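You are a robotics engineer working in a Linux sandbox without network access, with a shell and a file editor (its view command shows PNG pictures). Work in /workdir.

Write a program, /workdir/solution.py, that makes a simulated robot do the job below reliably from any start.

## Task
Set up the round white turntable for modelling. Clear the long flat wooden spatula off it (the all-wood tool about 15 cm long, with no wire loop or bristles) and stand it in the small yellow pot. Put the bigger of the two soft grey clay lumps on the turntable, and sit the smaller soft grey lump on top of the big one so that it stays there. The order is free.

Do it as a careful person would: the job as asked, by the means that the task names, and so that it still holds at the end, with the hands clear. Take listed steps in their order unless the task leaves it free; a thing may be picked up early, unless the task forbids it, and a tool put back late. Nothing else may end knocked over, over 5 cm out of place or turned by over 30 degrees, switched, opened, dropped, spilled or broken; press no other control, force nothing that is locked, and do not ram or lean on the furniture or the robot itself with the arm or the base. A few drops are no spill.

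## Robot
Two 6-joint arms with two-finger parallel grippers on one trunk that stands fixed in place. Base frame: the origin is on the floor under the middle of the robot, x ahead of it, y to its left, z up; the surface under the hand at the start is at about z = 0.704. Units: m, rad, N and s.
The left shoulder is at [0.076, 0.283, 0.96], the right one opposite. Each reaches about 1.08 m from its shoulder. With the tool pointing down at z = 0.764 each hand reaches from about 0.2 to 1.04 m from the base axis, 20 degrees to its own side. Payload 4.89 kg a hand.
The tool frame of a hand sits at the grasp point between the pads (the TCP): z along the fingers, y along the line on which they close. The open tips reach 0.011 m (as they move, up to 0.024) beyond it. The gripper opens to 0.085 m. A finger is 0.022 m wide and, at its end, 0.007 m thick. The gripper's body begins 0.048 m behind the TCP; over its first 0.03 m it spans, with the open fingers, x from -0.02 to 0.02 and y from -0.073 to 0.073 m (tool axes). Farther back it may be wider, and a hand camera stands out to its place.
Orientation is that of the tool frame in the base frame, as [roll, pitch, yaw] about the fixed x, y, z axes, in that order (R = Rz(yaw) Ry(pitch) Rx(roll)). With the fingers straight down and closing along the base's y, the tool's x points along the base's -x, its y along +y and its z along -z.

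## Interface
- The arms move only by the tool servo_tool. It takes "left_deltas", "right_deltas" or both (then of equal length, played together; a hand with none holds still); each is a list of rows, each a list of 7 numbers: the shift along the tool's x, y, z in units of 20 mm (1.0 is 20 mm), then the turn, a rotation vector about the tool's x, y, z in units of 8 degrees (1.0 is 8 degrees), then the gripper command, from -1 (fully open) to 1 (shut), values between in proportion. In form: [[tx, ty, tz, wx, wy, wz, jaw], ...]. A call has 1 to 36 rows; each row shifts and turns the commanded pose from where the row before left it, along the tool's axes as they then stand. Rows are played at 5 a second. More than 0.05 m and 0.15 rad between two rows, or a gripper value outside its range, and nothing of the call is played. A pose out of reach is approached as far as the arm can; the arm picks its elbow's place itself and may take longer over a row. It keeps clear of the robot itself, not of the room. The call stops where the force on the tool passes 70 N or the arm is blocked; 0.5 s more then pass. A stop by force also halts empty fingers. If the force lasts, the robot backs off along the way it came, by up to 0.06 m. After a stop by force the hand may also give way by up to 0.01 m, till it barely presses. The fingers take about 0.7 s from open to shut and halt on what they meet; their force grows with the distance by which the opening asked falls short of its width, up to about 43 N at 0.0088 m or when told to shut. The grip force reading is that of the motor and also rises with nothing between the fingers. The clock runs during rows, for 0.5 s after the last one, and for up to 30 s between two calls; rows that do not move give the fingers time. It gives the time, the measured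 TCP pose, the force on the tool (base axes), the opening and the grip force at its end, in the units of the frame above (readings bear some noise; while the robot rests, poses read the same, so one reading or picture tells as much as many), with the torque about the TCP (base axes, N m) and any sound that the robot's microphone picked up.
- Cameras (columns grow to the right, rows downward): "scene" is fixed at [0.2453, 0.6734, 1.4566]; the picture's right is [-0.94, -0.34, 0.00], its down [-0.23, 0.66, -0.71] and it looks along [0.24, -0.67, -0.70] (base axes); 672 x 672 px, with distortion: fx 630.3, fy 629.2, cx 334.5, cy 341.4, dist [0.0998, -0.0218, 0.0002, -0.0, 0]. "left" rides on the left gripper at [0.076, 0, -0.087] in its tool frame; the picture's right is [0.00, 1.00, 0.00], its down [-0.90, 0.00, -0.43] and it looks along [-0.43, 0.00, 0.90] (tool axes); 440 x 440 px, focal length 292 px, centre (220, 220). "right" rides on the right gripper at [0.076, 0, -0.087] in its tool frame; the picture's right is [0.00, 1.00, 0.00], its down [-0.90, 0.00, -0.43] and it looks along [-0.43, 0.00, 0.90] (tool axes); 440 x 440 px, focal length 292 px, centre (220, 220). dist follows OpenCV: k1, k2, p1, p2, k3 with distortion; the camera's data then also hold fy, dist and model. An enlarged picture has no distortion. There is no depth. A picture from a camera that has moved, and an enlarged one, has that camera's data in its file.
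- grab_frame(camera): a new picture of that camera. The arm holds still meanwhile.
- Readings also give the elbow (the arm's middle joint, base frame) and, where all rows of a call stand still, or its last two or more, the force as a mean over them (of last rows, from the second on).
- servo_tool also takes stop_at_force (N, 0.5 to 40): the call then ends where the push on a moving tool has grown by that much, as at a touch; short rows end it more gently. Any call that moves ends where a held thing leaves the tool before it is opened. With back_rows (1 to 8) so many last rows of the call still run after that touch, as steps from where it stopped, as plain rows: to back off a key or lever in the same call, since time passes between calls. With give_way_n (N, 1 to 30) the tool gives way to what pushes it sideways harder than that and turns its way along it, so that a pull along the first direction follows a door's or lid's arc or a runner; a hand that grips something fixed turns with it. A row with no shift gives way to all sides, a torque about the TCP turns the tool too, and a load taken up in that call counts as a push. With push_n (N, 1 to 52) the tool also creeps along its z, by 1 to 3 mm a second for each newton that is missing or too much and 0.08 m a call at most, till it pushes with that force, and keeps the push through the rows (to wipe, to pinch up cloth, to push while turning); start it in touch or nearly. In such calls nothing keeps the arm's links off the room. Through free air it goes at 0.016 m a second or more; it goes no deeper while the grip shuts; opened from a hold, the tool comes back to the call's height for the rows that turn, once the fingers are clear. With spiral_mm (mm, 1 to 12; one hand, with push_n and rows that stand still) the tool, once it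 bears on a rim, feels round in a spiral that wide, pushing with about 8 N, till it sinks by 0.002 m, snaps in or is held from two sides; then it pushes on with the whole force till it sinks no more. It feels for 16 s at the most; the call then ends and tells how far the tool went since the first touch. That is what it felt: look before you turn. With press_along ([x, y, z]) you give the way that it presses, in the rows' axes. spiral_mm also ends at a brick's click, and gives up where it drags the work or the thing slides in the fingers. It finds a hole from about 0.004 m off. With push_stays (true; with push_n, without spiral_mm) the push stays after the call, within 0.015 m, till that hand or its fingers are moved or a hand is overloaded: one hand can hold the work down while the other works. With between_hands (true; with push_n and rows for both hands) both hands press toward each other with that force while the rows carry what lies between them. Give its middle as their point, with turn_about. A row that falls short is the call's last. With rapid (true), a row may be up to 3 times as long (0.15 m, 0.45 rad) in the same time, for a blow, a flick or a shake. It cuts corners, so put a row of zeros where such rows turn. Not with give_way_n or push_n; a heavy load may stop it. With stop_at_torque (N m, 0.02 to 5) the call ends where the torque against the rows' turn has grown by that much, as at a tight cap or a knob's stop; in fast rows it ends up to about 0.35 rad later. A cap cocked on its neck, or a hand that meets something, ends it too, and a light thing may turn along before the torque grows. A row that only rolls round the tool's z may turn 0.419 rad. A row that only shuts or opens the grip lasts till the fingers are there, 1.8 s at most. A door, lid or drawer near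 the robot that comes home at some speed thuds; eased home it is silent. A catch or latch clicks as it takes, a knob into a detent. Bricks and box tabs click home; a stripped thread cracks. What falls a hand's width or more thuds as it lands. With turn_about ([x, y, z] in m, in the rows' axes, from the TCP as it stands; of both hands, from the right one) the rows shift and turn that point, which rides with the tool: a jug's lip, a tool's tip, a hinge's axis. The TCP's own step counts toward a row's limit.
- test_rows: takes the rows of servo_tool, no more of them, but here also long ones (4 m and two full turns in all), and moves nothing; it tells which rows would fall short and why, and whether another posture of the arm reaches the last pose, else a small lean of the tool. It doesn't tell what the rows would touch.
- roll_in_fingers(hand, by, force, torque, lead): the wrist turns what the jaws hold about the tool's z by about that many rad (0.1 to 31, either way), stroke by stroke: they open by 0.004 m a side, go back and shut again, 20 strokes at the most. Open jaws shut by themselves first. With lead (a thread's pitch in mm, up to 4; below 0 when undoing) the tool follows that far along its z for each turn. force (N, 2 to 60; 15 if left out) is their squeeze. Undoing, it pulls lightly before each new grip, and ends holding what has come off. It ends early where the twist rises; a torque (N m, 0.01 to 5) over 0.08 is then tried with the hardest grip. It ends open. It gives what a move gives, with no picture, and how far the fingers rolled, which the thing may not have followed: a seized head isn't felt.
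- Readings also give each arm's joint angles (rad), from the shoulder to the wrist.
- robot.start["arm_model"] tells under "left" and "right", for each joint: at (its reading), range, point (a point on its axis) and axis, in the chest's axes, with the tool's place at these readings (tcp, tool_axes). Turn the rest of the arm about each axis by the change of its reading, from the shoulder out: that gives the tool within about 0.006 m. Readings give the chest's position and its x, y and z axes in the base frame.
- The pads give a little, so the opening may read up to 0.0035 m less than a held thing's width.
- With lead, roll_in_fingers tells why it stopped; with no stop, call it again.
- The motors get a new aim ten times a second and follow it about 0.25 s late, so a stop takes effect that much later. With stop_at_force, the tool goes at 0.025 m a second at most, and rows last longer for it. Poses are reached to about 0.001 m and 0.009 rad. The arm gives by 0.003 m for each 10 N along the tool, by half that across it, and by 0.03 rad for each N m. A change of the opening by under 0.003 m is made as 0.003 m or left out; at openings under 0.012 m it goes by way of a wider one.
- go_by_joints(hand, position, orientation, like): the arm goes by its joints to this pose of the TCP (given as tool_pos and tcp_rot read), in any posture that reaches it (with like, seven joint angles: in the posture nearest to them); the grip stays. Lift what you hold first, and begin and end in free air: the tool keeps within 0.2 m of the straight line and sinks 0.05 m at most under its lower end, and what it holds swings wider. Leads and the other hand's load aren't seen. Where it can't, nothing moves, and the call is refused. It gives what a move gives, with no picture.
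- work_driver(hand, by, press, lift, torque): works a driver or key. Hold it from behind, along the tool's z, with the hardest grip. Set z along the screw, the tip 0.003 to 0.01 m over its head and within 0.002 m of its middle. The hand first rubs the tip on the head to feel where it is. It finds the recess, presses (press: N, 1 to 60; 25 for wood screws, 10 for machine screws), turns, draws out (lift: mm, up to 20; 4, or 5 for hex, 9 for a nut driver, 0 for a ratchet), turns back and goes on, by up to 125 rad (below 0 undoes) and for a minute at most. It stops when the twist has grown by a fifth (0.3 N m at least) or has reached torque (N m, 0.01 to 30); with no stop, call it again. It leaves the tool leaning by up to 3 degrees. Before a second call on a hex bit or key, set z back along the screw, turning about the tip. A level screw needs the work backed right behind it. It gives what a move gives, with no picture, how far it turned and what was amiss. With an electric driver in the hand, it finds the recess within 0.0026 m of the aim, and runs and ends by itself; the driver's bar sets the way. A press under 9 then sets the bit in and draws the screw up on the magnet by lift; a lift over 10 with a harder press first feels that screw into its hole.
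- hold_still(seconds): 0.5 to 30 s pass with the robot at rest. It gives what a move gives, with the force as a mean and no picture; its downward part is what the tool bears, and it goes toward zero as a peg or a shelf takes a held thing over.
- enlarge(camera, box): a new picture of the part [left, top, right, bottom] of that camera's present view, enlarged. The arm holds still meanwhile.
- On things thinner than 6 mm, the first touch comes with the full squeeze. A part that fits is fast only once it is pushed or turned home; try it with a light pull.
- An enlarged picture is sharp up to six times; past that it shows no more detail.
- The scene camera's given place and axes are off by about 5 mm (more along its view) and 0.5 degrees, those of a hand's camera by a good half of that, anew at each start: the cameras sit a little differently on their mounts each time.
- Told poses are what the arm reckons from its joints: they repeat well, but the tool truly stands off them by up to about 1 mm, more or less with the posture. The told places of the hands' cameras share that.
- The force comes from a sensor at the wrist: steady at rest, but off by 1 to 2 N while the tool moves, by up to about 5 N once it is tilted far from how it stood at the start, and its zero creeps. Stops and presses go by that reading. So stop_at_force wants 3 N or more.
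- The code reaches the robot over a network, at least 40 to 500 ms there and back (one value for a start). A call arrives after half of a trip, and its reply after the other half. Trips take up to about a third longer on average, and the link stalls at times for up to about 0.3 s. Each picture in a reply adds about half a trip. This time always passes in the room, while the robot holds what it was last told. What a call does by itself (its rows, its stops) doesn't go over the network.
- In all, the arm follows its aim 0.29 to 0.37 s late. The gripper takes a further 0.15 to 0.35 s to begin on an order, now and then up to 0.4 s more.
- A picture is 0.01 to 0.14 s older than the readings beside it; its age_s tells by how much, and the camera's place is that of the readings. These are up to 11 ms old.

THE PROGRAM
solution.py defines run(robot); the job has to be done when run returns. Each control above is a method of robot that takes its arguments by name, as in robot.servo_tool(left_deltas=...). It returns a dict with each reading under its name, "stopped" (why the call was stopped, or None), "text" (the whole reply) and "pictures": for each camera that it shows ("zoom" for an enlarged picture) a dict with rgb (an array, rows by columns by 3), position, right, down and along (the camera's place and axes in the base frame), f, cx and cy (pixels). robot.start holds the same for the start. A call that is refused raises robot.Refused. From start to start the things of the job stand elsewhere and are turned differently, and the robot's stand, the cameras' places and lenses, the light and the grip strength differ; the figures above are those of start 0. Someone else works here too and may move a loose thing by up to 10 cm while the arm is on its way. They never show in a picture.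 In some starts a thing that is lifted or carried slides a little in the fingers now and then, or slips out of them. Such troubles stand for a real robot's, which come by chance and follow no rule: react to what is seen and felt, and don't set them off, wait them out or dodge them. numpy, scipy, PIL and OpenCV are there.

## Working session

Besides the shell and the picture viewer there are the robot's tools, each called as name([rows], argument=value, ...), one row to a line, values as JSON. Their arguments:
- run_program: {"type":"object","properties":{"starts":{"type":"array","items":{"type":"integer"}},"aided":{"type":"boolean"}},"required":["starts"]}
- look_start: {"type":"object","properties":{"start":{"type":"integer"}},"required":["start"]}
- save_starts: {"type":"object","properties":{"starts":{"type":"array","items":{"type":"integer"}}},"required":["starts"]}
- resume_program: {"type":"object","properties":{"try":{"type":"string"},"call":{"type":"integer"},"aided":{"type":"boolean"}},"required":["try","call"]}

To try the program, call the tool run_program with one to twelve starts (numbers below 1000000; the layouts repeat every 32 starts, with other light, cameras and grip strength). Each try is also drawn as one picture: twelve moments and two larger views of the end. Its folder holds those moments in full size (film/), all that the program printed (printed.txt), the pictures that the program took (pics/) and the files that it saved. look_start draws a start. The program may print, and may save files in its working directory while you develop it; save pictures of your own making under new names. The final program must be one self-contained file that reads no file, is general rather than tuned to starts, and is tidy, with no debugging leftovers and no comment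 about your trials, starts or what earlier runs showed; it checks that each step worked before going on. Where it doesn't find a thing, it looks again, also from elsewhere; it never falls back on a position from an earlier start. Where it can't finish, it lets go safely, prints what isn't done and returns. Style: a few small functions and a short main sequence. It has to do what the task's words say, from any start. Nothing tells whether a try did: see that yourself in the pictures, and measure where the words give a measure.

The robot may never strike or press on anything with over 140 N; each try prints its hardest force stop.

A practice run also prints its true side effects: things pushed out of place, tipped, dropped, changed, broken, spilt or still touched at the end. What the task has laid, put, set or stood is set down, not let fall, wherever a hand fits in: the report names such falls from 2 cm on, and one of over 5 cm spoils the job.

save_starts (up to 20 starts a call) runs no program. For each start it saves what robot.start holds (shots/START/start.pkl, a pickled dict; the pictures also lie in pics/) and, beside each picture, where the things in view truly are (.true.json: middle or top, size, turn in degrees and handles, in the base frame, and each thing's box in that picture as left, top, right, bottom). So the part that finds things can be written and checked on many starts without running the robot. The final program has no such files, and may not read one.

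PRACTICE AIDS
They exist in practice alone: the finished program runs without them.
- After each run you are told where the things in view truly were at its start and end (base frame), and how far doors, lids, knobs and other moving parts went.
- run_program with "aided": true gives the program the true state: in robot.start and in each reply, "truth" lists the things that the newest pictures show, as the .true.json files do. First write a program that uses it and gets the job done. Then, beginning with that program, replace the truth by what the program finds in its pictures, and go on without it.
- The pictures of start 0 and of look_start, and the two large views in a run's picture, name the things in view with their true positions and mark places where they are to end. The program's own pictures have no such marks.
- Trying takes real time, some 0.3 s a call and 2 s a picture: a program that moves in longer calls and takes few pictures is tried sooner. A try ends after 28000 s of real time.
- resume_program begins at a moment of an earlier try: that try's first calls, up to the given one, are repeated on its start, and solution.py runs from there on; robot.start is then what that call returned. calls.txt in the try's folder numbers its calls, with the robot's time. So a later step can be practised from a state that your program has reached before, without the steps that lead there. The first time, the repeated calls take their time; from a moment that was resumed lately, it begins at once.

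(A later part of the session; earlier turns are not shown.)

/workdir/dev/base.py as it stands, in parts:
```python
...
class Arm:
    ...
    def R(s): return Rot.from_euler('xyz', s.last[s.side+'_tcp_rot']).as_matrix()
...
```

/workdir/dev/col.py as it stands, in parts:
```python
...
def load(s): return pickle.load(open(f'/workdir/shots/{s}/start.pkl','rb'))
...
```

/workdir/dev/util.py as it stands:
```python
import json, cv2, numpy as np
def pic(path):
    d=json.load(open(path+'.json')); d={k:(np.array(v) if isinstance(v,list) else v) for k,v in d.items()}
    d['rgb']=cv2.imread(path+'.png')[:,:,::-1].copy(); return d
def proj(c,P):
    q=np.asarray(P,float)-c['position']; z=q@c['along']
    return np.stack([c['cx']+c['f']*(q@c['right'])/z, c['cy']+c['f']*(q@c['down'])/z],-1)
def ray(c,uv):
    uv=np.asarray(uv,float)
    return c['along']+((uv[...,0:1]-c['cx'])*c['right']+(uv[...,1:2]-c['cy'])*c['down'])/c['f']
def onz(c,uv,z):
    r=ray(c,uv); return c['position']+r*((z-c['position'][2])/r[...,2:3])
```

View /workdir/dev/v.png

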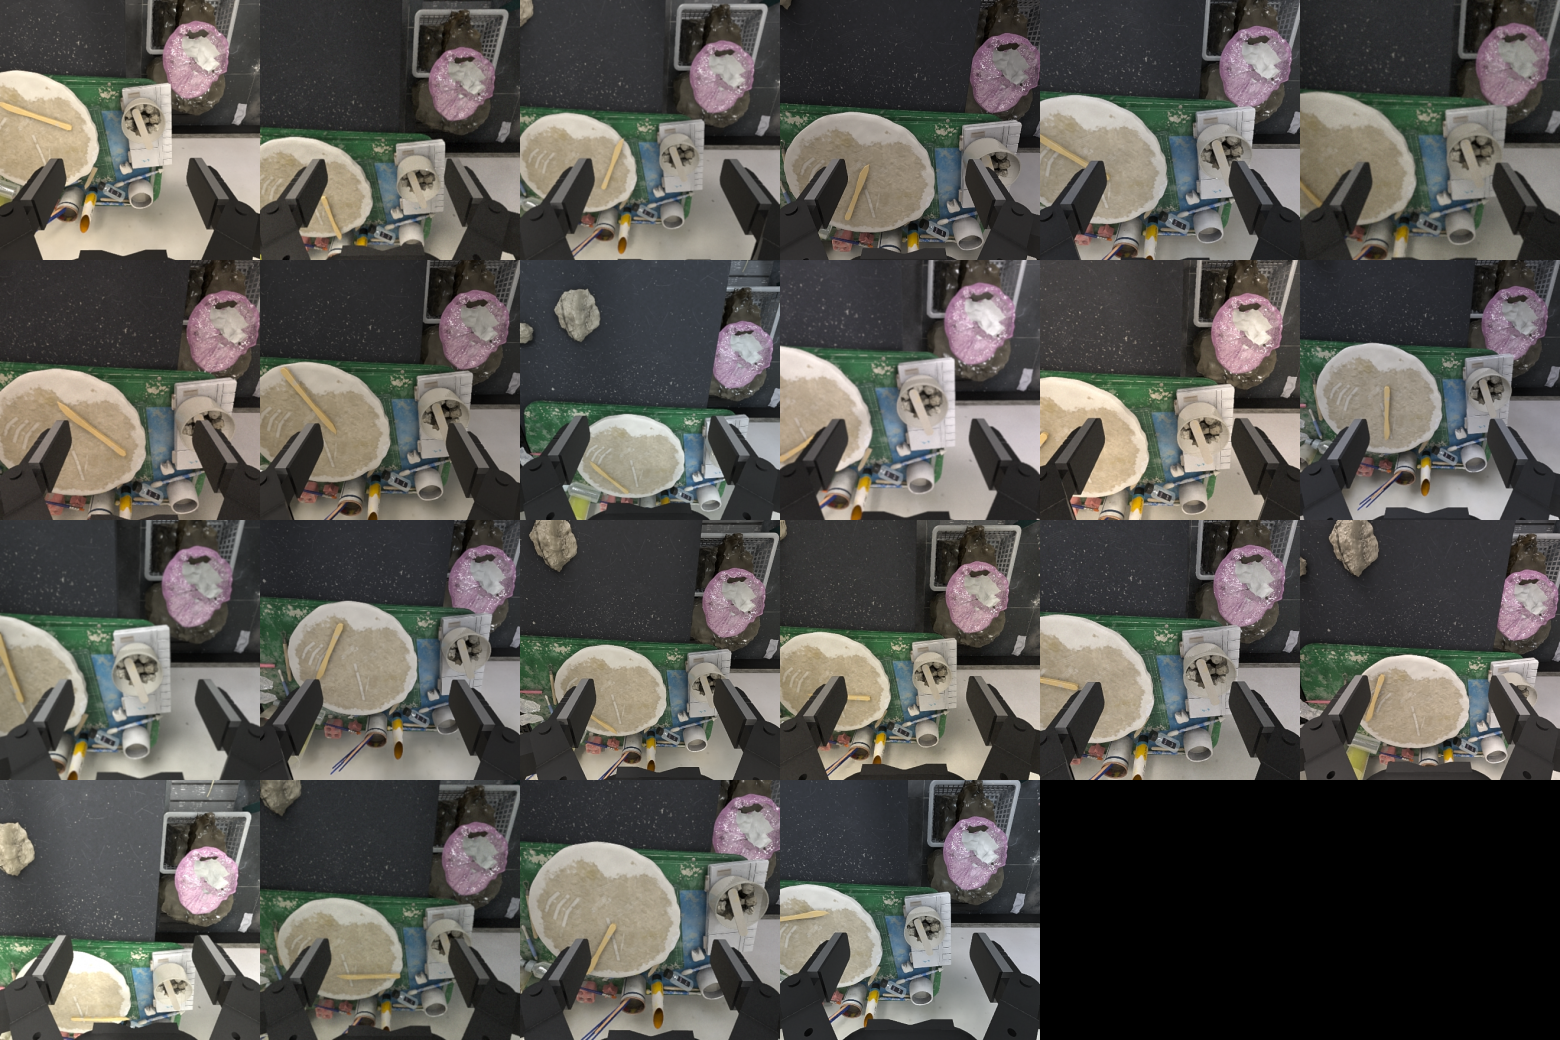

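```bash
cd /workdir; cat > dev/main.py <<'E'
"""Sets up the turntable: spatula into the pot, big lump on the turntable, small lump on the big one.

The left hand does the work and its camera does the looking. A pose is [x, y, z, heading, lean, side]
in metres and degrees; with all angles zero the fingers point down and close along the base's y.
"""
import cv2
import numpy as np
from numpy.linalg import norm
from scipy import ndimage as ndi
from scipy.optimize import least_squares
from scipy.spatial.transform import Rotation

UP = np.array([0.0, 0.0, 1.0])
TABLE = 0.704                                # rough height of the work top
CLEAR = TABLE + 0.23                         # an empty hand travels at this height or above
SHOULDER = np.array([0.06, 0.42, 0.0])       # axis about which the left arm swings
OPEN = 0.085
CAMERA = np.array([0.076, 0.0, -0.087])      # tool frame
SIGHT = np.array([-0.259, 0.0, 0.966])       # tool frame: a line of sight that the fingers leave free
CORNER = np.array([0.009, 0.0, 0.0215])      # tool frame: where a leaning hand pinches the spatula
SEARCH = [(0.45, -0.08), (0.75, 0.08), (0.6, 0.0), (0.4, 0.15), (0.4, -0.3), (0.7, 0.28)]
SPATULA, PLATE_RADIUS = 0.15, 0.133
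POT_HEIGHT, POT_RADIUS, POT_FLOOR_RADIUS = 0.061, 0.034, 0.021
LUMP_AREA = {"big lump": (0.0027, 0.009), "small lump": (0.0006, 0.0024)}
LUMP_GRIP = {"big lump": 11.0, "small lump": 4.0}


class Trouble(Exception):
    """A step did not go as it should."""


# ---------------------------------------------------------------- moving

def axes(pose):
    """The tool's axes for a pose, or for its three angles."""
    return Rotation.from_euler("ZYX", pose[-3:], degrees=True).as_matrix() @ np.diag([-1.0, 1.0, -1.0])


def pose_with(tool_point, at, angles):
    """The pose that brings a point of the tool frame to a place."""
    return np.r_[at - axes(angles) @ tool_point, angles]


def shifted(pose, by):
    return pose + np.r_[by, 0.0, 0.0, 0.0]


def raised(pose, height):
    return shifted(pose, max(0.0, height - pose[2]) * UP)


def bearing(vector):
    return np.degrees(np.arctan2(vector[1], vector[0]))


def toward(heading):
    return np.array([np.cos(np.radians(heading)), np.sin(np.radians(heading)), 0.0])


def finger_length(gap):
    """How far the fingertips reach beyond the TCP at an opening."""
    return np.sqrt(0.057 ** 2 - (gap / 2 - 0.006) ** 2) - 0.033


class Hand:
    def __init__(self, robot, side):
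        self.robot, self.side, self.now = robot, side, robot.start
        self.gap = OPEN
        self.taken_at = None             # where the held thing was picked up
        self.camera_error = np.zeros(3)  # tool frame

    def read(self, name):
        return self.now[f"{self.side}_{name}"]

    @property
    def pose(self):
        turn = Rotation.from_euler("xyz", self.read("tcp_rot")) * Rotation.from_euler("y", np.pi)
        return np.r_[self.read("tool_pos"), turn.as_euler("ZYX", degrees=True)]

    def rows(self, way, pace, swing=7.5):
        rows, here = [], self.pose
        for goal in way:
            count = int(max(norm((goal - here)[:3]) / pace, norm((goal - here)[3:]) / swing)) + 1
            steps = np.linspace(here, goal, count + 1)
            for a, b in zip(steps, steps[1:]):
                turn = Rotation.from_matrix(axes(a).T @ axes(b)).as_rotvec(degrees=True)
                rows.append(np.r_[(b - a)[:3] @ axes(a) / 0.02, turn / 8, 1 - 2 * self.gap / OPEN].tolist())
            here = goal
        return rows

    def play(self, rows, **options):
        """Plays rows; True if they ended at a touch that was asked for."""
        for first in range(0, len(rows), 36):
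            self.now = self.robot.servo_tool(**{self.side + "_deltas": rows[first:first + 36]}, **options)
            why = self.now["stopped"] or ""
            if "as much as was asked" in why:
                return True
            if "left the tool" in why:
                self.taken_at = None
            if why:
                raise Trouble(why)
        return False

    def move(self, *way, pace=0.04):
        self.play(self.rows(way, pace))
        if norm((self.pose - way[-1])[:3]) > 0.008:
            raise Trouble("the hand fell short of its aim")

    def travel(self, pose):
        self.move(raised(self.pose, CLEAR), raised(pose, CLEAR), pose)

    def lower(self, depth, force, pace=0.003):
        """Goes down gently; True if it met something on the way."""
        return self.play(self.rows([shifted(self.pose, -depth * UP)], pace), stop_at_force=force)

    def grip(self, gap):
        self.gap = float(np.clip(gap, 0.0, OPEN))
        self.play([[0.0] * 6 + [1 - 2 * self.gap / OPEN]])

    def carry(self, *way, pace=0.025):
        """Moves with a thing in the fingers, and makes sure that it is still there."""
        self.move(*way, pace=pace)
        if self.read("gripper_force") < 2.0:
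            self.grip(max(self.gap - 0.004, 0.004))
        if self.read("gripper_force") < 1.2:
            self.taken_at = None
            raise Trouble("the fingers are empty")

    def release(self, gap):
        self.grip(gap)
        self.taken_at = None

    def reachable(self, ways):
        """The first of these ways that the arm can follow with a little reach to spare."""
        for way in ways:
            farther = [shifted(pose, 0.008 * toward(bearing(pose[:3] - SHOULDER))) for pose in way]
            reply = self.robot.test_rows(**{self.side + "_deltas": self.rows(farther, 0.2, 30)})
            if "every row is in reach" in reply["text"]:
                return way
        raise Trouble("a place is out of reach")

    def look(self):
        """A picture, with the gripper's grey as its white reference and the gripper masked out."""
        view = dict(self.robot.grab_frame(camera=self.side)["pictures"][self.side])
        view["position"] = view["position"] + axes(self.pose) @ self.camera_error
        return prepared(view, self.gap if self.taken_at is None else 0.0)

    def scan(self, point, distance, leans=(15, 0, -12, -25), heading=None, count=3):
        """Pictures of a point: two from the sides for depth, then one from the middle."""
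        heading = bearing(point - SHOULDER) if heading is None else heading
        places = [(-0.1, 0.17, 0.0), (-0.1, -0.17, 0.0), (0.0, 0.0, 0.0)][-count:]
        way = self.reachable([pose_with(CAMERA + distance * (SIGHT + place), point, (heading, lean, 0))
                              for place in places] for lean in leans)
        views = []
        for pose in way:
            if self.taken_at is not None:
                self.carry(raised(self.pose, pose[2]), pose)
            else:
                (self.move if views else self.travel)(pose)
            views.append(self.look())
        return views


# ---------------------------------------------------------------- seeing

def prepared(view, gap):
    rgb = cv2.GaussianBlur(view["rgb"].astype(np.float32), (0, 0), 0.8) + 4
    grey = np.concatenate([rgb[385:435, 5:45], rgb[385:435, 395:435]]).mean((0, 1))
    red, green, blue = np.moveaxis(np.log(rgb / grey), 2, 0)
    row, column = np.indices(red.shape)
    free = (row < (250 if gap else 215)) | ((abs(column - 220) < 1200 * gap) & (row < 410))
    return dict(view, light=rgb.mean(2), warmth=red - blue, redness=red - green, free=free.astype(np.float32))


def project(view, points):
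    offset = points - view["position"]
    flat = np.stack([offset @ view["right"], offset @ view["down"]], -1) / (offset @ view["along"])[..., None]
    return flat * view["f"] + [view["cx"] - 0.5, view["cy"] - 0.5]


def rays(view, pixels):
    flat = (pixels - [view["cx"] - 0.5, view["cy"] - 0.5]) / view["f"]
    return view["along"] + flat @ np.array([view["right"], view["down"]])


def grid(centre, half):
    """Millimetre cells on a level plane around a point."""
    steps = np.arange(-half, half, 0.001)
    return centre + np.stack(np.meshgrid(steps, steps, [0.0], indexing="ij"), -1)[:, :, 0]


def sample(view, cells, *images):
    pixels = project(view, cells).astype(np.float32)
    return [cv2.remap(image, pixels, None, cv2.INTER_LINEAR) for image in images]


def disc(width):
    return cv2.getStructuringElement(cv2.MORPH_ELLIPSE, (width, width))


def regions(mask, width):
    """The filled parts of a mask that are at least so many cells wide."""
    solid = cv2.morphologyEx(ndi.binary_fill_holes(mask).astype(np.uint8), cv2.MORPH_OPEN, disc(width))
    labels, count = ndi.label(solid)
    return [labels == label for label in range(1, count + 1)]


def around(region, width):
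    return (cv2.dilate(region.astype(np.uint8), disc(2 * width + 1)) > 0) & ~region


def mismatch(views, cells, rises):
    """How badly the views' textures agree at each cell, for each height over it; 1 where unseen."""
    textures = []
    for view in views:
        detail = np.log(view["light"]) - cv2.GaussianBlur(np.log(view["light"]), (0, 0), 4)
        textures.append(detail / np.sqrt(cv2.GaussianBlur(detail ** 2, (0, 0), 4) + 1e-4))
    costs = []
    for rise in rises:
        seen, free = np.stack([sample(v, cells + rise * UP, t, v["free"]) for v, t in zip(views, textures)], 1)
        spread, power = (cv2.GaussianBlur(a, (0, 0), 3) for a in (seen.var(0), (seen ** 2).mean(0)))
        costs.append(np.where(free.min(0) > 0.99, spread / (power + 1e-3), 1.0))
    return np.array(costs)


def level(views, cells, where):
    """The height of a flat surface."""
    rises = np.arange(TABLE - 0.03, TABLE + 0.11, 0.001) - cells[0, 0, 2]
    costs = mismatch(views, cells, rises)[:, where]
    return cells[0, 0, 2] + rises[np.nanargmin(np.where(costs == 1.0, 0.6, costs).mean(1))]


def relief(views, plate):
    """The cells of the turntable, and how high things stand on each; NaN where that isn't seen."""
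    cells, rises = grid(plate, PLATE_RADIUS), np.arange(-0.004, 0.08, 0.001)
    costs = mismatch(views, cells, rises)
    heights = cv2.medianBlur(rises[costs.argmin(0)].astype(np.float32), 5)
    return cells, np.where((costs.min(0) < 0.3) & (norm(cells - plate, axis=2) < PLATE_RADIUS), heights, np.nan)


def top_view(view, centre):
    """Cells around a point, their light, warmth and redness, and which of them show the dark work top."""
    cells = grid(centre, min(0.33, 0.7 * norm(centre - view["position"])))
    light, warmth, redness, free = sample(view, cells, *(view[k] for k in ("light", "warmth", "redness", "free")))
    free = free > 0.99
    dark = free & (light < 2 * np.percentile(light[free], 30)) & (abs(warmth + 0.1) < 0.2) & (abs(redness) < 0.15)
    return cells, np.where(free, light, 0), np.where(free, warmth, -1), redness, dark


def widest_circle(region, cells):
    depth = ndi.distance_transform_edt(np.pad(region, 1))[1:-1, 1:-1]
    return cells[depth > 0.9 * depth.max()].mean(0), depth.max() * 0.001


def find_plate(views, near):
    """The middle of the turntable's top: a wide bright disc."""
    cells, light, _, redness, _ = top_view(views[-1], near)
    bright = ndi.binary_fill_holes((light > 0.55 * np.percentile(light, 97)) & (redness > -0.1))
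    centre, radius = widest_circle(bright, cells)
    if 0.6 < radius / PLATE_RADIUS < 1.3:
        cells = grid(centre, 0.08)
        return {"at": np.r_[centre[:2], level(views, cells, norm(cells - centre, axis=2) < 0.08)]}


def find_pot(views, near):
    """The foot of the pot: a strongly yellow ring of the right size over the dark top."""
    cells, light, warmth, redness, dark = top_view(views[-1], np.r_[near[:2], TABLE + POT_HEIGHT])
    for region in regions(around(warmth > 0.85, 2) | (warmth > 0.85), 15):
        hull = cv2.convexHull(np.argwhere(region & (warmth > 0.85))[:, ::-1].astype(np.int32))
        filled = cv2.fillConvexPoly(np.zeros(region.shape, np.uint8), hull, 1) > 0
        centre, radius = widest_circle(filled, cells)
        if abs(radius - POT_RADIUS) < 0.007 and dark[around(filled, 15)].mean() > 0.35 and redness[region].mean() > 0.1:
            return {"at": np.r_[centre[:2], TABLE]}


def find_lump(views, near, name):
    """A lump on the dark top or the green board: its outline's cells and those of its neighbours."""
    cells, light, warmth, redness, dark = top_view(views[-1], np.r_[near[:2], TABLE + 0.012])
    if not dark.any():
        return None
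    stands_out = np.log((light + 1) / np.median(light[dark])) + 2 * (warmth - np.median(warmth[dark])) > 0.8
    things = stands_out & (redness > -0.1) & (light > 0)
    ground, found = dark | (redness < -0.1), []
    for region in regions(things & ~around(warmth > 0.7, 3) & (warmth < 0.7), 13):
        rim, (least, most) = around(region, 12), LUMP_AREA[name]
        long, wide = sorted(cv2.minAreaRect(np.argwhere(region).astype(np.float32))[1])[::-1]
        if (least < region.sum() * 1e-6 < most and long < 2.6 * wide and (light[around(region, 3)] > 0).all()
                and 0.08 < np.median(warmth[region]) < 0.42 and ground[rim].mean() > 0.55):
            found.append((norm(cells[region].mean(0) - near) - 0.3 * dark[rim].mean(), region, rim))
    if found:
        _, region, rim = min(found, key=lambda entry: entry[0])
        others = ndi.binary_opening(things & ~region, iterations=3)
        at = np.r_[cells[region].mean(0)[:2], TABLE]
        if len(views) > 1:
            close = grid(at, 0.07)
            at[2] = level(views, close, norm(close - at, axis=2) > 0.7 * np.sqrt(region.sum()) * 0.001)
        return {"at": at, "cells": cells[region], "others": cells[others]}


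def find_on_plate(views, plate, name, before=None):
    """A lump on the turntable, which has its colour: by its height, over what stood there before."""
    cells, heights = relief(views, plate)
    base = np.zeros(heights.shape) if before is None else np.nan_to_num(before)
    for region in regions(heights - base > 0.01, 13):
        if LUMP_AREA[name][0] * 0.7 < region.sum() * 1e-6 < LUMP_AREA[name][1]:
            others = ndi.binary_opening((heights > 0.01) & ~region, iterations=3)
            return {"at": cells[region].mean(0) + np.median(base[region]) * UP, "cells": cells[region],
                    "others": cells[others], "heights": heights, "region": region}


def bars(view):
    """The two end pixels and the width of each long straight wood-coloured patch."""
    plain = (view["free"] > 0) & (view["light"] > 60) & ~ndi.binary_dilation(view["warmth"] > 0.9, iterations=3)
    found = []
    for least in np.arange(0.2, 0.5, 0.025):
        labels, _ = ndi.label(ndi.binary_opening(plain & (view["warmth"] > least)))
        for label in np.flatnonzero(np.bincount(labels.ravel())[1:] > 200) + 1:
            pixels = np.argwhere(labels == label)[:, ::-1]
            middle = pixels.mean(0)
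            along, across = np.linalg.eigh(np.cov(pixels.T))[1].T[::-1]
            spread, span = (pixels - middle) @ along, np.ptp((pixels - middle) @ across)
            width = len(pixels) / np.ptp(spread)
            if 4.5 < np.ptp(spread) / width < 18 and span < 1.6 * width:
                found.append((middle + np.outer([spread.min(), spread.max()], along), width))
    return found


def nearest_bar(candidates, ends, by_shape=False):
    """Of these bars the one whose ends are most like those given, and by how many pixels it differs."""
    pairs = [pair for bar, _ in candidates for pair in (bar, bar[::-1])] or [np.full((2, 2), 1e4)]
    misses = [norm((pair - ends).T @ [1, -1]) + 0.05 * norm(pair - ends) if by_shape else abs(pair - ends).max()
              for pair in pairs]
    return pairs[np.argmin(misses)], min(misses)


def find_spatula(views, near):
    """The spatula's two ends, from where the planes through it cross; only its upper part if it stands."""
    *sides, main = [(view, bars(view)) for view in views]
    found = []
    for pixels, width in main[1]:
        origin, sights = main[0]["position"], rays(main[0], pixels)
        matches = [(view, nearest_bar(candidates, pixels, by_shape=True)[0]) for view, candidates in sides]
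        normals = np.array([np.cross(*rays(view, match)) for view, match in matches])
        offsets = [normal @ (view["position"] - origin) for normal, (view, _) in zip(normals, matches)]
        depths = sights @ normals.T @ offsets / (((sights @ normals.T) ** 2).sum(1) + 1e-12)
        ends = origin + depths[:, None] * sights
        length, rise = norm(ends[1] - ends[0]), np.ptp(ends[:, 2])
        whole = abs(length - SPATULA) < 0.014 or (rise > 0.6 * length and 0.06 < length < 0.16)
        if (whole and 0.008 < width * depths.mean() / main[0]["f"] < 0.018 and ends[:, 2].min() > TABLE - 0.02
                and ends[:, 2].min() < TABLE + 0.12 and all(abs(project(v, ends) - m).max() < 12 for v, m in matches)):
            found.append(ends if (ends[1] - ends[0]) @ (found[0][1] - found[0][0] if found else UP) > 0 else ends[::-1])
    if found:
        best = min(found, key=lambda ends: norm(ends.mean(0) - near))
        ends = np.median([ends for ends in found if abs(ends - best).max() < 0.02], axis=0)
        return {"at": ends.mean(0), "ends": ends}


def spatula_in_hand(hand, view, slant, tip_length):
    """The held spatula's pitch in the tool frame and its far end there, from the rows that it spans."""
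    pose, strip = hand.pose, np.s_[:, 200:241]
    pinch = project(view, pose[:3] + axes(pose) @ CORNER).round().astype(int)
    own = np.percentile(view["warmth"][strip][pinch[1] - 30:pinch[1]], 75)
    wood = (view["warmth"][strip] > 0.7 * own) & (view["warmth"][strip] < own + 0.4)
    labels, _ = ndi.label(ndi.binary_opening(wood, iterations=2))
    rows = np.flatnonzero((labels == np.bincount(labels.ravel(), labels.ravel() > 0).argmax()).any(1))[[0, -1]]

    def ends(angle, length):
        return CORNER + np.outer([length - SPATULA, length], [-np.cos(np.radians(angle)), 0, np.sin(np.radians(angle))])

    def misfit(guess):
        seen = project(view, pose[:3] + ends(*guess) @ axes(pose).T)[:, 1]
        return np.r_[seen - rows, 0.2 * (guess[0] - slant), 200 * (guess[1] - tip_length)]

    fit = least_squares(misfit, [slant, tip_length], x_scale=[1, 0.001])
    print("in hand", rows, fit.x.round(3), fit.fun.round(1), round(float(own), 2))  # DEV
    if own < 0.25 or abs(fit.fun[:2]).max() > 6 or not 5 < fit.x[0] < 75 or not 0.075 < fit.x[1] < 0.14:
        raise Trouble("the spatula has shifted too far in the fingers")
    return fit.x[0], ends(*fit.x)[1]


def search(hand, known, name, finder, count=1):
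    """Looks where a thing was last seen in this run, then all over the bench."""
    spots = [np.r_[spot, TABLE + 0.04] for spot in SEARCH]
    for spot in ([known[name]] if name in known else []) + spots:
        thing = finder(hand.scan(spot, 0.43, count=count), spot)
        print("search", name, spot.round(3), thing and thing["at"].round(4))  # DEV
        if thing:
            known[name] = thing["at"]
            return thing
    raise Trouble(f"the {name} was not found")


# ---------------------------------------------------------------- the steps

def get_bearings(hand, known):
    """Finds the things, and the camera's mounting error from opposite views straight down on a lump."""
    def big_lump(views, near):
        return find_lump(views, near, "big lump")

    at = search(hand, known, "big lump", big_lump)["at"]
    seen = []
    for heading in (60, -120):
        lump = big_lump(hand.scan(at, 0.31, leans=(15,), heading=heading, count=1), at)
        seen.append(lump["at"] if lump else np.full(3, np.inf))
    print("calibration", seen)  # DEV
    if not norm(seen[0] - seen[1]) < 0.025:
        raise Trouble("the two views of the big lump differ")
    hand.camera_error += (seen[0] - seen[1]) / 2 @ axes(hand.pose)
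    search(hand, known, "pot", find_pot)
    known.setdefault("turntable", np.r_[SEARCH[1], TABLE + 0.07])
    search(hand, known, "turntable", find_plate, count=3)
    known["spatula"] = search(hand, known, "turntable", find_plate, count=3)["at"]


def spatula_stands(hand, known):
    pot = known["pot"]
    views = hand.scan(pot + 0.08 * UP, 0.36, leans=(-25, -35), heading=-80)
    spatula = find_spatula(views, pot + 0.1 * UP)
    print("stands?", spatula and spatula["ends"].round(3).tolist())  # DEV
    if not spatula:
        return False
    low, high = sorted(spatula["ends"], key=lambda end: end[2])
    return high[2] > TABLE + 0.1 and norm((low - pot)[:2]) < POT_RADIUS + 0.025


def take_spatula(hand, known, slant, tip_length):
    """Pinches the spatula with the hand leaning along it, so that it can be tipped upright."""
    spatula = search(hand, known, "spatula", find_spatula, count=3)
    back, tip = sorted(spatula["ends"], key=lambda end: norm((end - SHOULDER)[:2]) - 3 * end[2])
    along = (tip - back) / norm(tip - back)
    pinch = spatula["at"] + (SPATULA / 2 - tip_length) * along
    side = -np.sign(np.cross(along, pinch - SHOULDER)[2]) * -1
    grips = [pose_with(CORNER, pinch, (bearing(along), -np.degrees(np.arcsin(along[2])) - slant, side * lean))
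             for lean in (0, 5, 9)]
    hover, grip = hand.reachable([shifted(grip, -0.07 * axes(grip)[:, 2]), grip] for grip in grips)
    print("spatula", spatula["ends"].round(4).tolist(), grip.round(3))  # DEV
    hand.gap = 0.045
    hand.travel(hover)
    view = hand.look()
    if nearest_bar(bars(view), project(view, spatula["ends"]))[1] > 20:
        raise Trouble("the spatula is no longer where it was")
    hand.gap = 0.028
    hand.move(shifted(grip, 0.014 * UP), pace=0.02)
    if hand.lower(0.022, 4):
        hand.move(shifted(hand.pose, 0.0007 * UP))
    hand.grip(0.004)
    if not 0.007 < hand.read("opening") < 0.02:
        raise Trouble("the fingers missed the spatula")
    hand.taken_at = hand.pose
    hand.carry(shifted(hand.pose, 0.03 * UP), pace=0.01)


def stand_spatula(hand, known):
    """Stands the spatula against the pot's wall, where it leans least and its foot stays put."""
    slant, tip_length, heading, lean = 25.0, 0.095, 80.0, 8.0
    take_spatula(hand, known, slant, tip_length)
    away, pot = -toward(heading), None
    for aside in (0.075, -0.075, 0.15):
        spot = known["pot"] + aside * toward(heading + 90)
        watch = pose_with(CAMERA + 0.26 * SIGHT, spot, (heading, 15, 0))
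        hand.carry(raised(hand.pose, TABLE + 0.16), np.r_[watch[:5] * [1, 1, 1, 1, 0] + [0, 0, 0, 0, -slant], 0], watch)
        view = hand.look()
        if pot := find_pot([view], spot):
            break
    if not pot:
        raise Trouble("the pot was not found")
    known["pot"] = pot["at"]
    held, tip = spatula_in_hand(hand, view, slant, tip_length)
    above = pose_with(tip, pot["at"] + (POT_HEIGHT + 0.015) * UP, (heading, 90 - lean - held, 0))
    hand.carry(raised(np.r_[hand.pose[:3], above[3:]], above[2] + 0.02), shifted(above, 0.02 * UP), above)
    view = hand.look()
    mouth = pot["at"] + POT_HEIGHT * UP + np.outer([-0.6, 0.6], POT_RADIUS * away)
    print("pot", pot["at"].round(4), sample(view, mouth[None], view["warmth"])[0])  # DEV
    if sample(view, mouth[None, :1], view["warmth"])[0].min() < 0.85:
        raise Trouble("the pot is no longer where it was")
    spatula_in_hand(hand, view, slant, tip_length)
    if hand.lower(POT_HEIGHT - 0.01, 3, pace=0.005) or not hand.lower(0.04, 3, pace=0.002):
        raise Trouble("the spatula did not reach the pot's floor")
    hand.carry(shifted(hand.pose, POT_FLOOR_RADIUS * away + 0.001 * UP), pace=0.004)
    hand.grip(0.02)
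    hand.release(0.045)
    hand.move(shifted(hand.pose, -0.08 * axes(hand.pose)[:, 2]), pace=0.02)
    hand.gap, known["spatula"] = OPEN, pot["at"]
    if not spatula_stands(hand, known):
        raise Trouble("the spatula is not standing in the pot")


def lump_grip(lump, pot):
    """Where to take a lump, and its width there: across its narrow way, clear of its neighbours."""
    options = []
    for heading in range(-150, 91, 3):
        ahead, across = toward(heading), toward(heading + 90)
        offsets, others = lump["cells"] - lump["at"], lump["others"] - lump["at"]
        span = offsets[abs(offsets @ ahead) < 0.013] @ across
        crowd = ((abs(others @ ahead) < 0.025) & (abs(others @ across) < np.ptp(span) / 2 + 0.035)).sum()
        camera_room = norm((lump["at"] - 0.08 * ahead - pot)[:2])
        cost = (np.ptp(span) + np.ptp(offsets @ across) + 2e-4 * crowd + max(0.0, 0.09 - camera_room)
                + 10 * max(0.0, np.ptp(span) - 0.081) + 2e-5 * abs(heading + 30))
        options.append((cost, heading, np.ptp(span), lump["at"] + (span.max() + span.min()) / 2 * across))
    return min(options, key=lambda option: option[0])[1:]


def take_lump(hand, known, name, lump):
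    """Takes a lump low down, squeezing step by step until the clay bears the grip that it needs."""
    heading, width, at = lump_grip(lump, known["pot"])
    print("take", name, heading, round(width, 4), at.round(4))  # DEV
    hand.gap = min(OPEN, width + 0.025)
    hand.travel(np.r_[at + (0.05 + finger_length(hand.gap)) * UP, heading, 0, 0])
    if "heights" not in lump:
        again = find_lump([hand.look()], at, name)
        print("again", again and (again["at"] - lump["at"]).round(4))  # DEV
        if not again or norm((again["at"] - lump["at"])[:2]) > 0.012:
            raise Trouble(f"the {name} is no longer where it was")
    hand.lower(0.053, 4, pace=0.004)
    floor = hand.pose[2] - finger_length(hand.gap)
    if floor > at[2] + 0.008:
        raise Trouble(f"a finger came down on the {name}")
    gap = width - 0.005
    while hand.read("gripper_force") < LUMP_GRIP[name] and gap > 0.55 * width:
        gap -= 0.004
        hand.move(np.r_[at[:2], floor + 0.0015 + finger_length(gap), heading, 0, 0])
        hand.grip(gap)
    hand.taken_at = hand.pose
    hand.carry(shifted(hand.pose, 0.015 * UP), pace=0.004)


def set_down(hand, at, heading, press):
    """Brings the held lump over a place and lowers it until it bears."""
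    above = np.r_[at + (0.018 + finger_length(hand.gap)) * UP, heading, 0, 0]
    hand.carry(raised(hand.pose, above[2]), raised(above, hand.pose[2]), above)
    if not hand.lower(0.03, press, pace=0.002):
        raise Trouble("the lump met nothing to sit on")
    hand.release(hand.gap + 0.03)
    hand.move(shifted(hand.pose, 0.06 * UP), pace=0.015)
    hand.gap = OPEN


def locate_lump(hand, known, name):
    """A close look at a lump, be it on the turntable or off it."""
    before = known.get("relief") if name == "small lump" else None

    def finder(views, near):
        return find_lump(views, near, name) or (len(views) > 1 and find_on_plate(views, known["turntable"], name, before))

    for attempt in range(2):
        at = known.get(name)
        if at is not None:
            lump = finder(hand.scan(at, 0.31 if at[2] < TABLE + 0.05 else 0.23), at)
            print("locate", name, lump and lump["at"].round(4))  # DEV
            if lump:
                known[name] = lump["at"]
                if norm((lump["at"] - at)[:2]) < 0.025:
                    return lump
                continue
        search(hand, known, name, finder, count=3 if at is not None else 1)
    raise Trouble(f"the {name} was not found")


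def place_big_lump(hand, known):
    for _ in range(2):
        lump = locate_lump(hand, known, "big lump")
        if "heights" in lump and norm((lump["at"] - known["turntable"])[:2]) < 0.06:
            known["relief"] = lump["heights"]
            return
        take_lump(hand, known, "big lump", lump)
        set_down(hand, known["turntable"], hand.pose[3], 4)
        known["big lump"] = known["turntable"]
    raise Trouble("the big lump is not on the turntable")


def seat_on(lump):
    """The broad crown of a lump."""
    heights = np.nan_to_num(lump["heights"])
    seen = np.isfinite(lump["heights"]).astype(float)
    smooth = ndi.gaussian_filter(heights, 7) / (ndi.gaussian_filter(seen, 7) + 0.02)
    best = smooth[lump["region"]].argmax()
    return lump["cells"][best] + ndi.median_filter(heights, 7)[lump["region"]][best] * UP


def place_small_lump(hand, known):
    for _ in range(2):
        lump = locate_lump(hand, known, "small lump")
        if lump["at"][2] > known["turntable"][2] + 0.018:
            return
        take_lump(hand, known, "small lump", lump)
        views = hand.scan(known["big lump"] + 0.03 * UP, 0.17, leans=(0, -10))
        big = find_on_plate(views, known["turntable"], "big lump")
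        if not big:
            raise Trouble("the big lump is no longer where it was")
        seat = seat_on(big)
        print("seat", seat.round(4), big["at"].round(4))  # DEV
        known["relief"] = np.where(np.isnan(big["heights"]), known["relief"], big["heights"])
        set_down(hand, seat, hand.pose[3], 5)
        known["small lump"] = seat
    raise Trouble("the small lump is not on the big one")


def let_go(hand):
    """Puts back what the hand holds, opens it and lifts it clear."""
    if hand.taken_at is not None:
        above = shifted(hand.taken_at, 0.04 * UP)
        height = max(above[2], hand.pose[2] + 0.03, TABLE + 0.17)
        hand.move(raised(hand.pose, height), raised(above, height), above, pace=0.025)
        hand.lower(0.045, 4)
    hand.release(hand.gap + 0.02)
    hand.move(raised(hand.pose, CLEAR))
    hand.gap = OPEN


def run(robot):
    idle, hand, known = Hand(robot, "right"), Hand(robot, "left"), {}
    idle.move(raised(idle.pose, TABLE + 0.38), np.array([0.4, -0.62, TABLE + 0.42, 0, 0, 0]))
    for step in (get_bearings, stand_spatula, place_big_lump, place_small_lump):
        for attempt in range(2):
            try:
                step(hand, known)
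                break
            except Trouble as trouble:
                print(f"{step.__name__}: {trouble}")
                let_go(hand)
        else:
            print("not done:", step.__name__)
            if step is get_bearings:
                return
E
cat > dev/wrap.py <<'E'


# ---- dev wrapper
class _Spy:
    NAMES = ("clay lump", "spatula", "yellow pinch")
    def __init__(self, robot):
        self._r, self.start, self.Refused, self._seen, self._n = robot, robot.start, robot.Refused, {}, 0
    def __getattr__(self, name):
        def call(**kw):
            r = getattr(self._r, name)(**kw); self._n += 1
            if name == "servo_tool" and "left_deltas" in kw:
                print(f"    #{self._n} t{r['clock']} {r['left_tool_pos']} o{r['left_opening']} g{r['left_gripper_force']} F{r['left_ft_force']}", (r["stopped"] or "")[:75])
            if name == "test_rows" and "every row" not in r["text"]:
                print(f"    #{self._n} test", r["text"][:110])
            for t in r.get("truth") or []:
                if any(n in t["name"] for n in self.NAMES):
                    key = np.r_[t["centre"], t.get("tilt", 0) * 0.001]
                    if t["name"] not in self._seen or abs(self._seen[t["name"]] - key).max() > 0.0015:
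                        self._seen[t["name"]] = key
                        print(f"    #{self._n} TRUE", t["name"], t["centre"], *(f"{k}={t[k]}" for k in ("top_z", "yaw", "tilt") if k in t))
            return r
        return call
_run = run
def run(robot):
    _run(_Spy(robot))
E
cat > dev/off.py <<'E'
import sys; sys.path.insert(0,'/workdir/dev')
from util import pic
import main as M, numpy as np, cv2, time
from main import *
def V(run,n,gap=0.085):
    import glob
    d=glob.glob(f'/workdir/runs/{run}*')[0]
    return prepared(pic(f'{d}/pics/{int(n):03d}_left'),gap)
E
cd dev; cat > t1.py <<'E'
from off import *
v=V('004',4)
t=time.time()
print(find_pot([v],np.array([0.45,-0.08,0.74])), time.time()-t)
for n in ('big lump','small lump'):
    l=find_lump([v],np.array([0.45,-0.08,0.74]),n); print(n,l and (l['at'],len(l['cells'])), time.time()-t)
l=find_lump([V('004',12)],np.array([0.39,0.04,0.74]),'big lump'); print(l['at'],len(l['cells']),lump_grip(l,np.array([0.395,-0.19,0.7])))
l=find_lump([V('005',9)],np.array([0.39,0.04,0.74]),'big lump'); print(l and l['at'])
print(find_pot([V('004',17)],np.array([0.39,-0.19,0.74])))
vs=[V('007',n) for n in (52,54,56,49)]
t=time.time(); print(find_spatula(vs,np.array([0.7,0.15,0.78])),time.time()-t)
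t=time.time(); b=find_on_plate(vs,np.array([0.728,0.147,0.782]),'big lump'); print(b['at'],len(b['cells']),seat_on(b),time.time()-t)
vs=[V('007',n) for n in (61,64,66)]
t=time.time(); l=find_lump(vs,np.array([0.42,-0.07,0.704]),'small lump'); print(l['at'],len(l['cells']),lump_grip(l,np.array([0.395,-0.19,0.7])),time.time()-t)
for n in (8,10): print([(b.round().tolist(),round(w,1)) for b,w in bars(V('009',n,0.04))][::3])
class H: pass
for n in (24,28,31):
    v=V('009',n,0); h=H(); R=np.c_[-0.903*v['down']-0.43*v['along'],v['right'],-0.43*v['down']+0.903*v['along']]
    e=(Rotation.from_matrix(R)*Rotation.from_euler('y',np.pi)).as_euler('ZYX',degrees=True)
    h.pose=np.r_[v['position']-R@CAMERA,e]
    try: print(spatula_in_hand(h,v,25,0.105))
    except Trouble as e: print(e)
import pickle
for s in range(22):
    v=prepared(pickle.load(open(f'/workdir/shots/{s}/start.pkl','rb'))['pictures']['left'],0.085)
    print(s,len(bars(v)),end='; ')
E
python3 t1.py
```

```text
{'at': array([ 0.39835922, -0.1896699 ,  0.704     ])} 0.11061477661132812
big lump (array([0.39179381, 0.04925374, 0.704     ]), 5553) 0.2077631950378418
small lump (array([ 0.42638719, -0.07458148,  0.704     ]), 1436) 0.30078577995300293
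[0.39112941 0.04932091 0.704     ] 5295 (-45, np.float64(0.07707463914933375), array([0.39084352, 0.04903503, 0.704     ]))
[0.3901096  0.04896321 0.704     ]
{'at': array([ 0.39512624, -0.19310813,  0.704     ])}
None 0.29273152351379395
[0.75774881 0.15018896 0.782     ] 4403 [0.759 0.143 0.815] 1.1297276020050049
[ 0.42321875 -0.07159031  0.705     ] 1456 (-54, np.float64(0.03991947990106276), array([ 0.4227099 , -0.07196002,  0.705     ])) 0.4319417476654053
[([[213.0, 124.0], [217.0, 255.0]], np.float64(19.3)), ([[212.0, 125.0], [217.0, 253.0]], np.float64(14.0)), ([[214.0, 171.0], [218.0, 251.0]], np.float64(10.1))]
[([[211.0, 137.0], [217.0, 286.0]], np.float64(23.9)), ([[211.0, 138.0], [217.0, 285.0]], np.float64(17.5)), ([[213.0, 194.0], [217.0, 283.0]], np.float64(13.0))]
in hand [165 328] [26.24   0.101] [ 0.1  0.1  0.2 -0.8] 0.45
(np.float64(26.24037587409531), array([-0.08167906,  0.        ,  0.06619903]))
in hand [213 234] [67.414  0.203] [ 24.7 -11.2   8.5  19.6] 1.39
the spatula has shifted too far in the fingers
in hand [165 330] [25.553  0.102] [ 0.   0.   0.1 -0.7] 0.49
(np.float64(25.553356696468278), array([-0.0826625,  0.       ,  0.0653256]))
0 7; 1 8; 2 5; 3 10; 4 1; 5 0; 6 9; 7 8; 8 8; 9 1; 10 0; 11 9; 12 9; 13 9; 14 9; 15 0; 16 0; 17 9; 18 5; 19 8; 20 11; 21 5; 
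```

```bash
cd /workdir; sed -i 's/side = -np.sign(np.cross(along, pinch - SHOULDER)\[2\]) \* -1/side = np.sign(np.cross(along, pinch - SHOULDER)[2])/' dev/main.py; cat dev/main.py dev/wrap.py > solution.py
```

```text
(no output)
```

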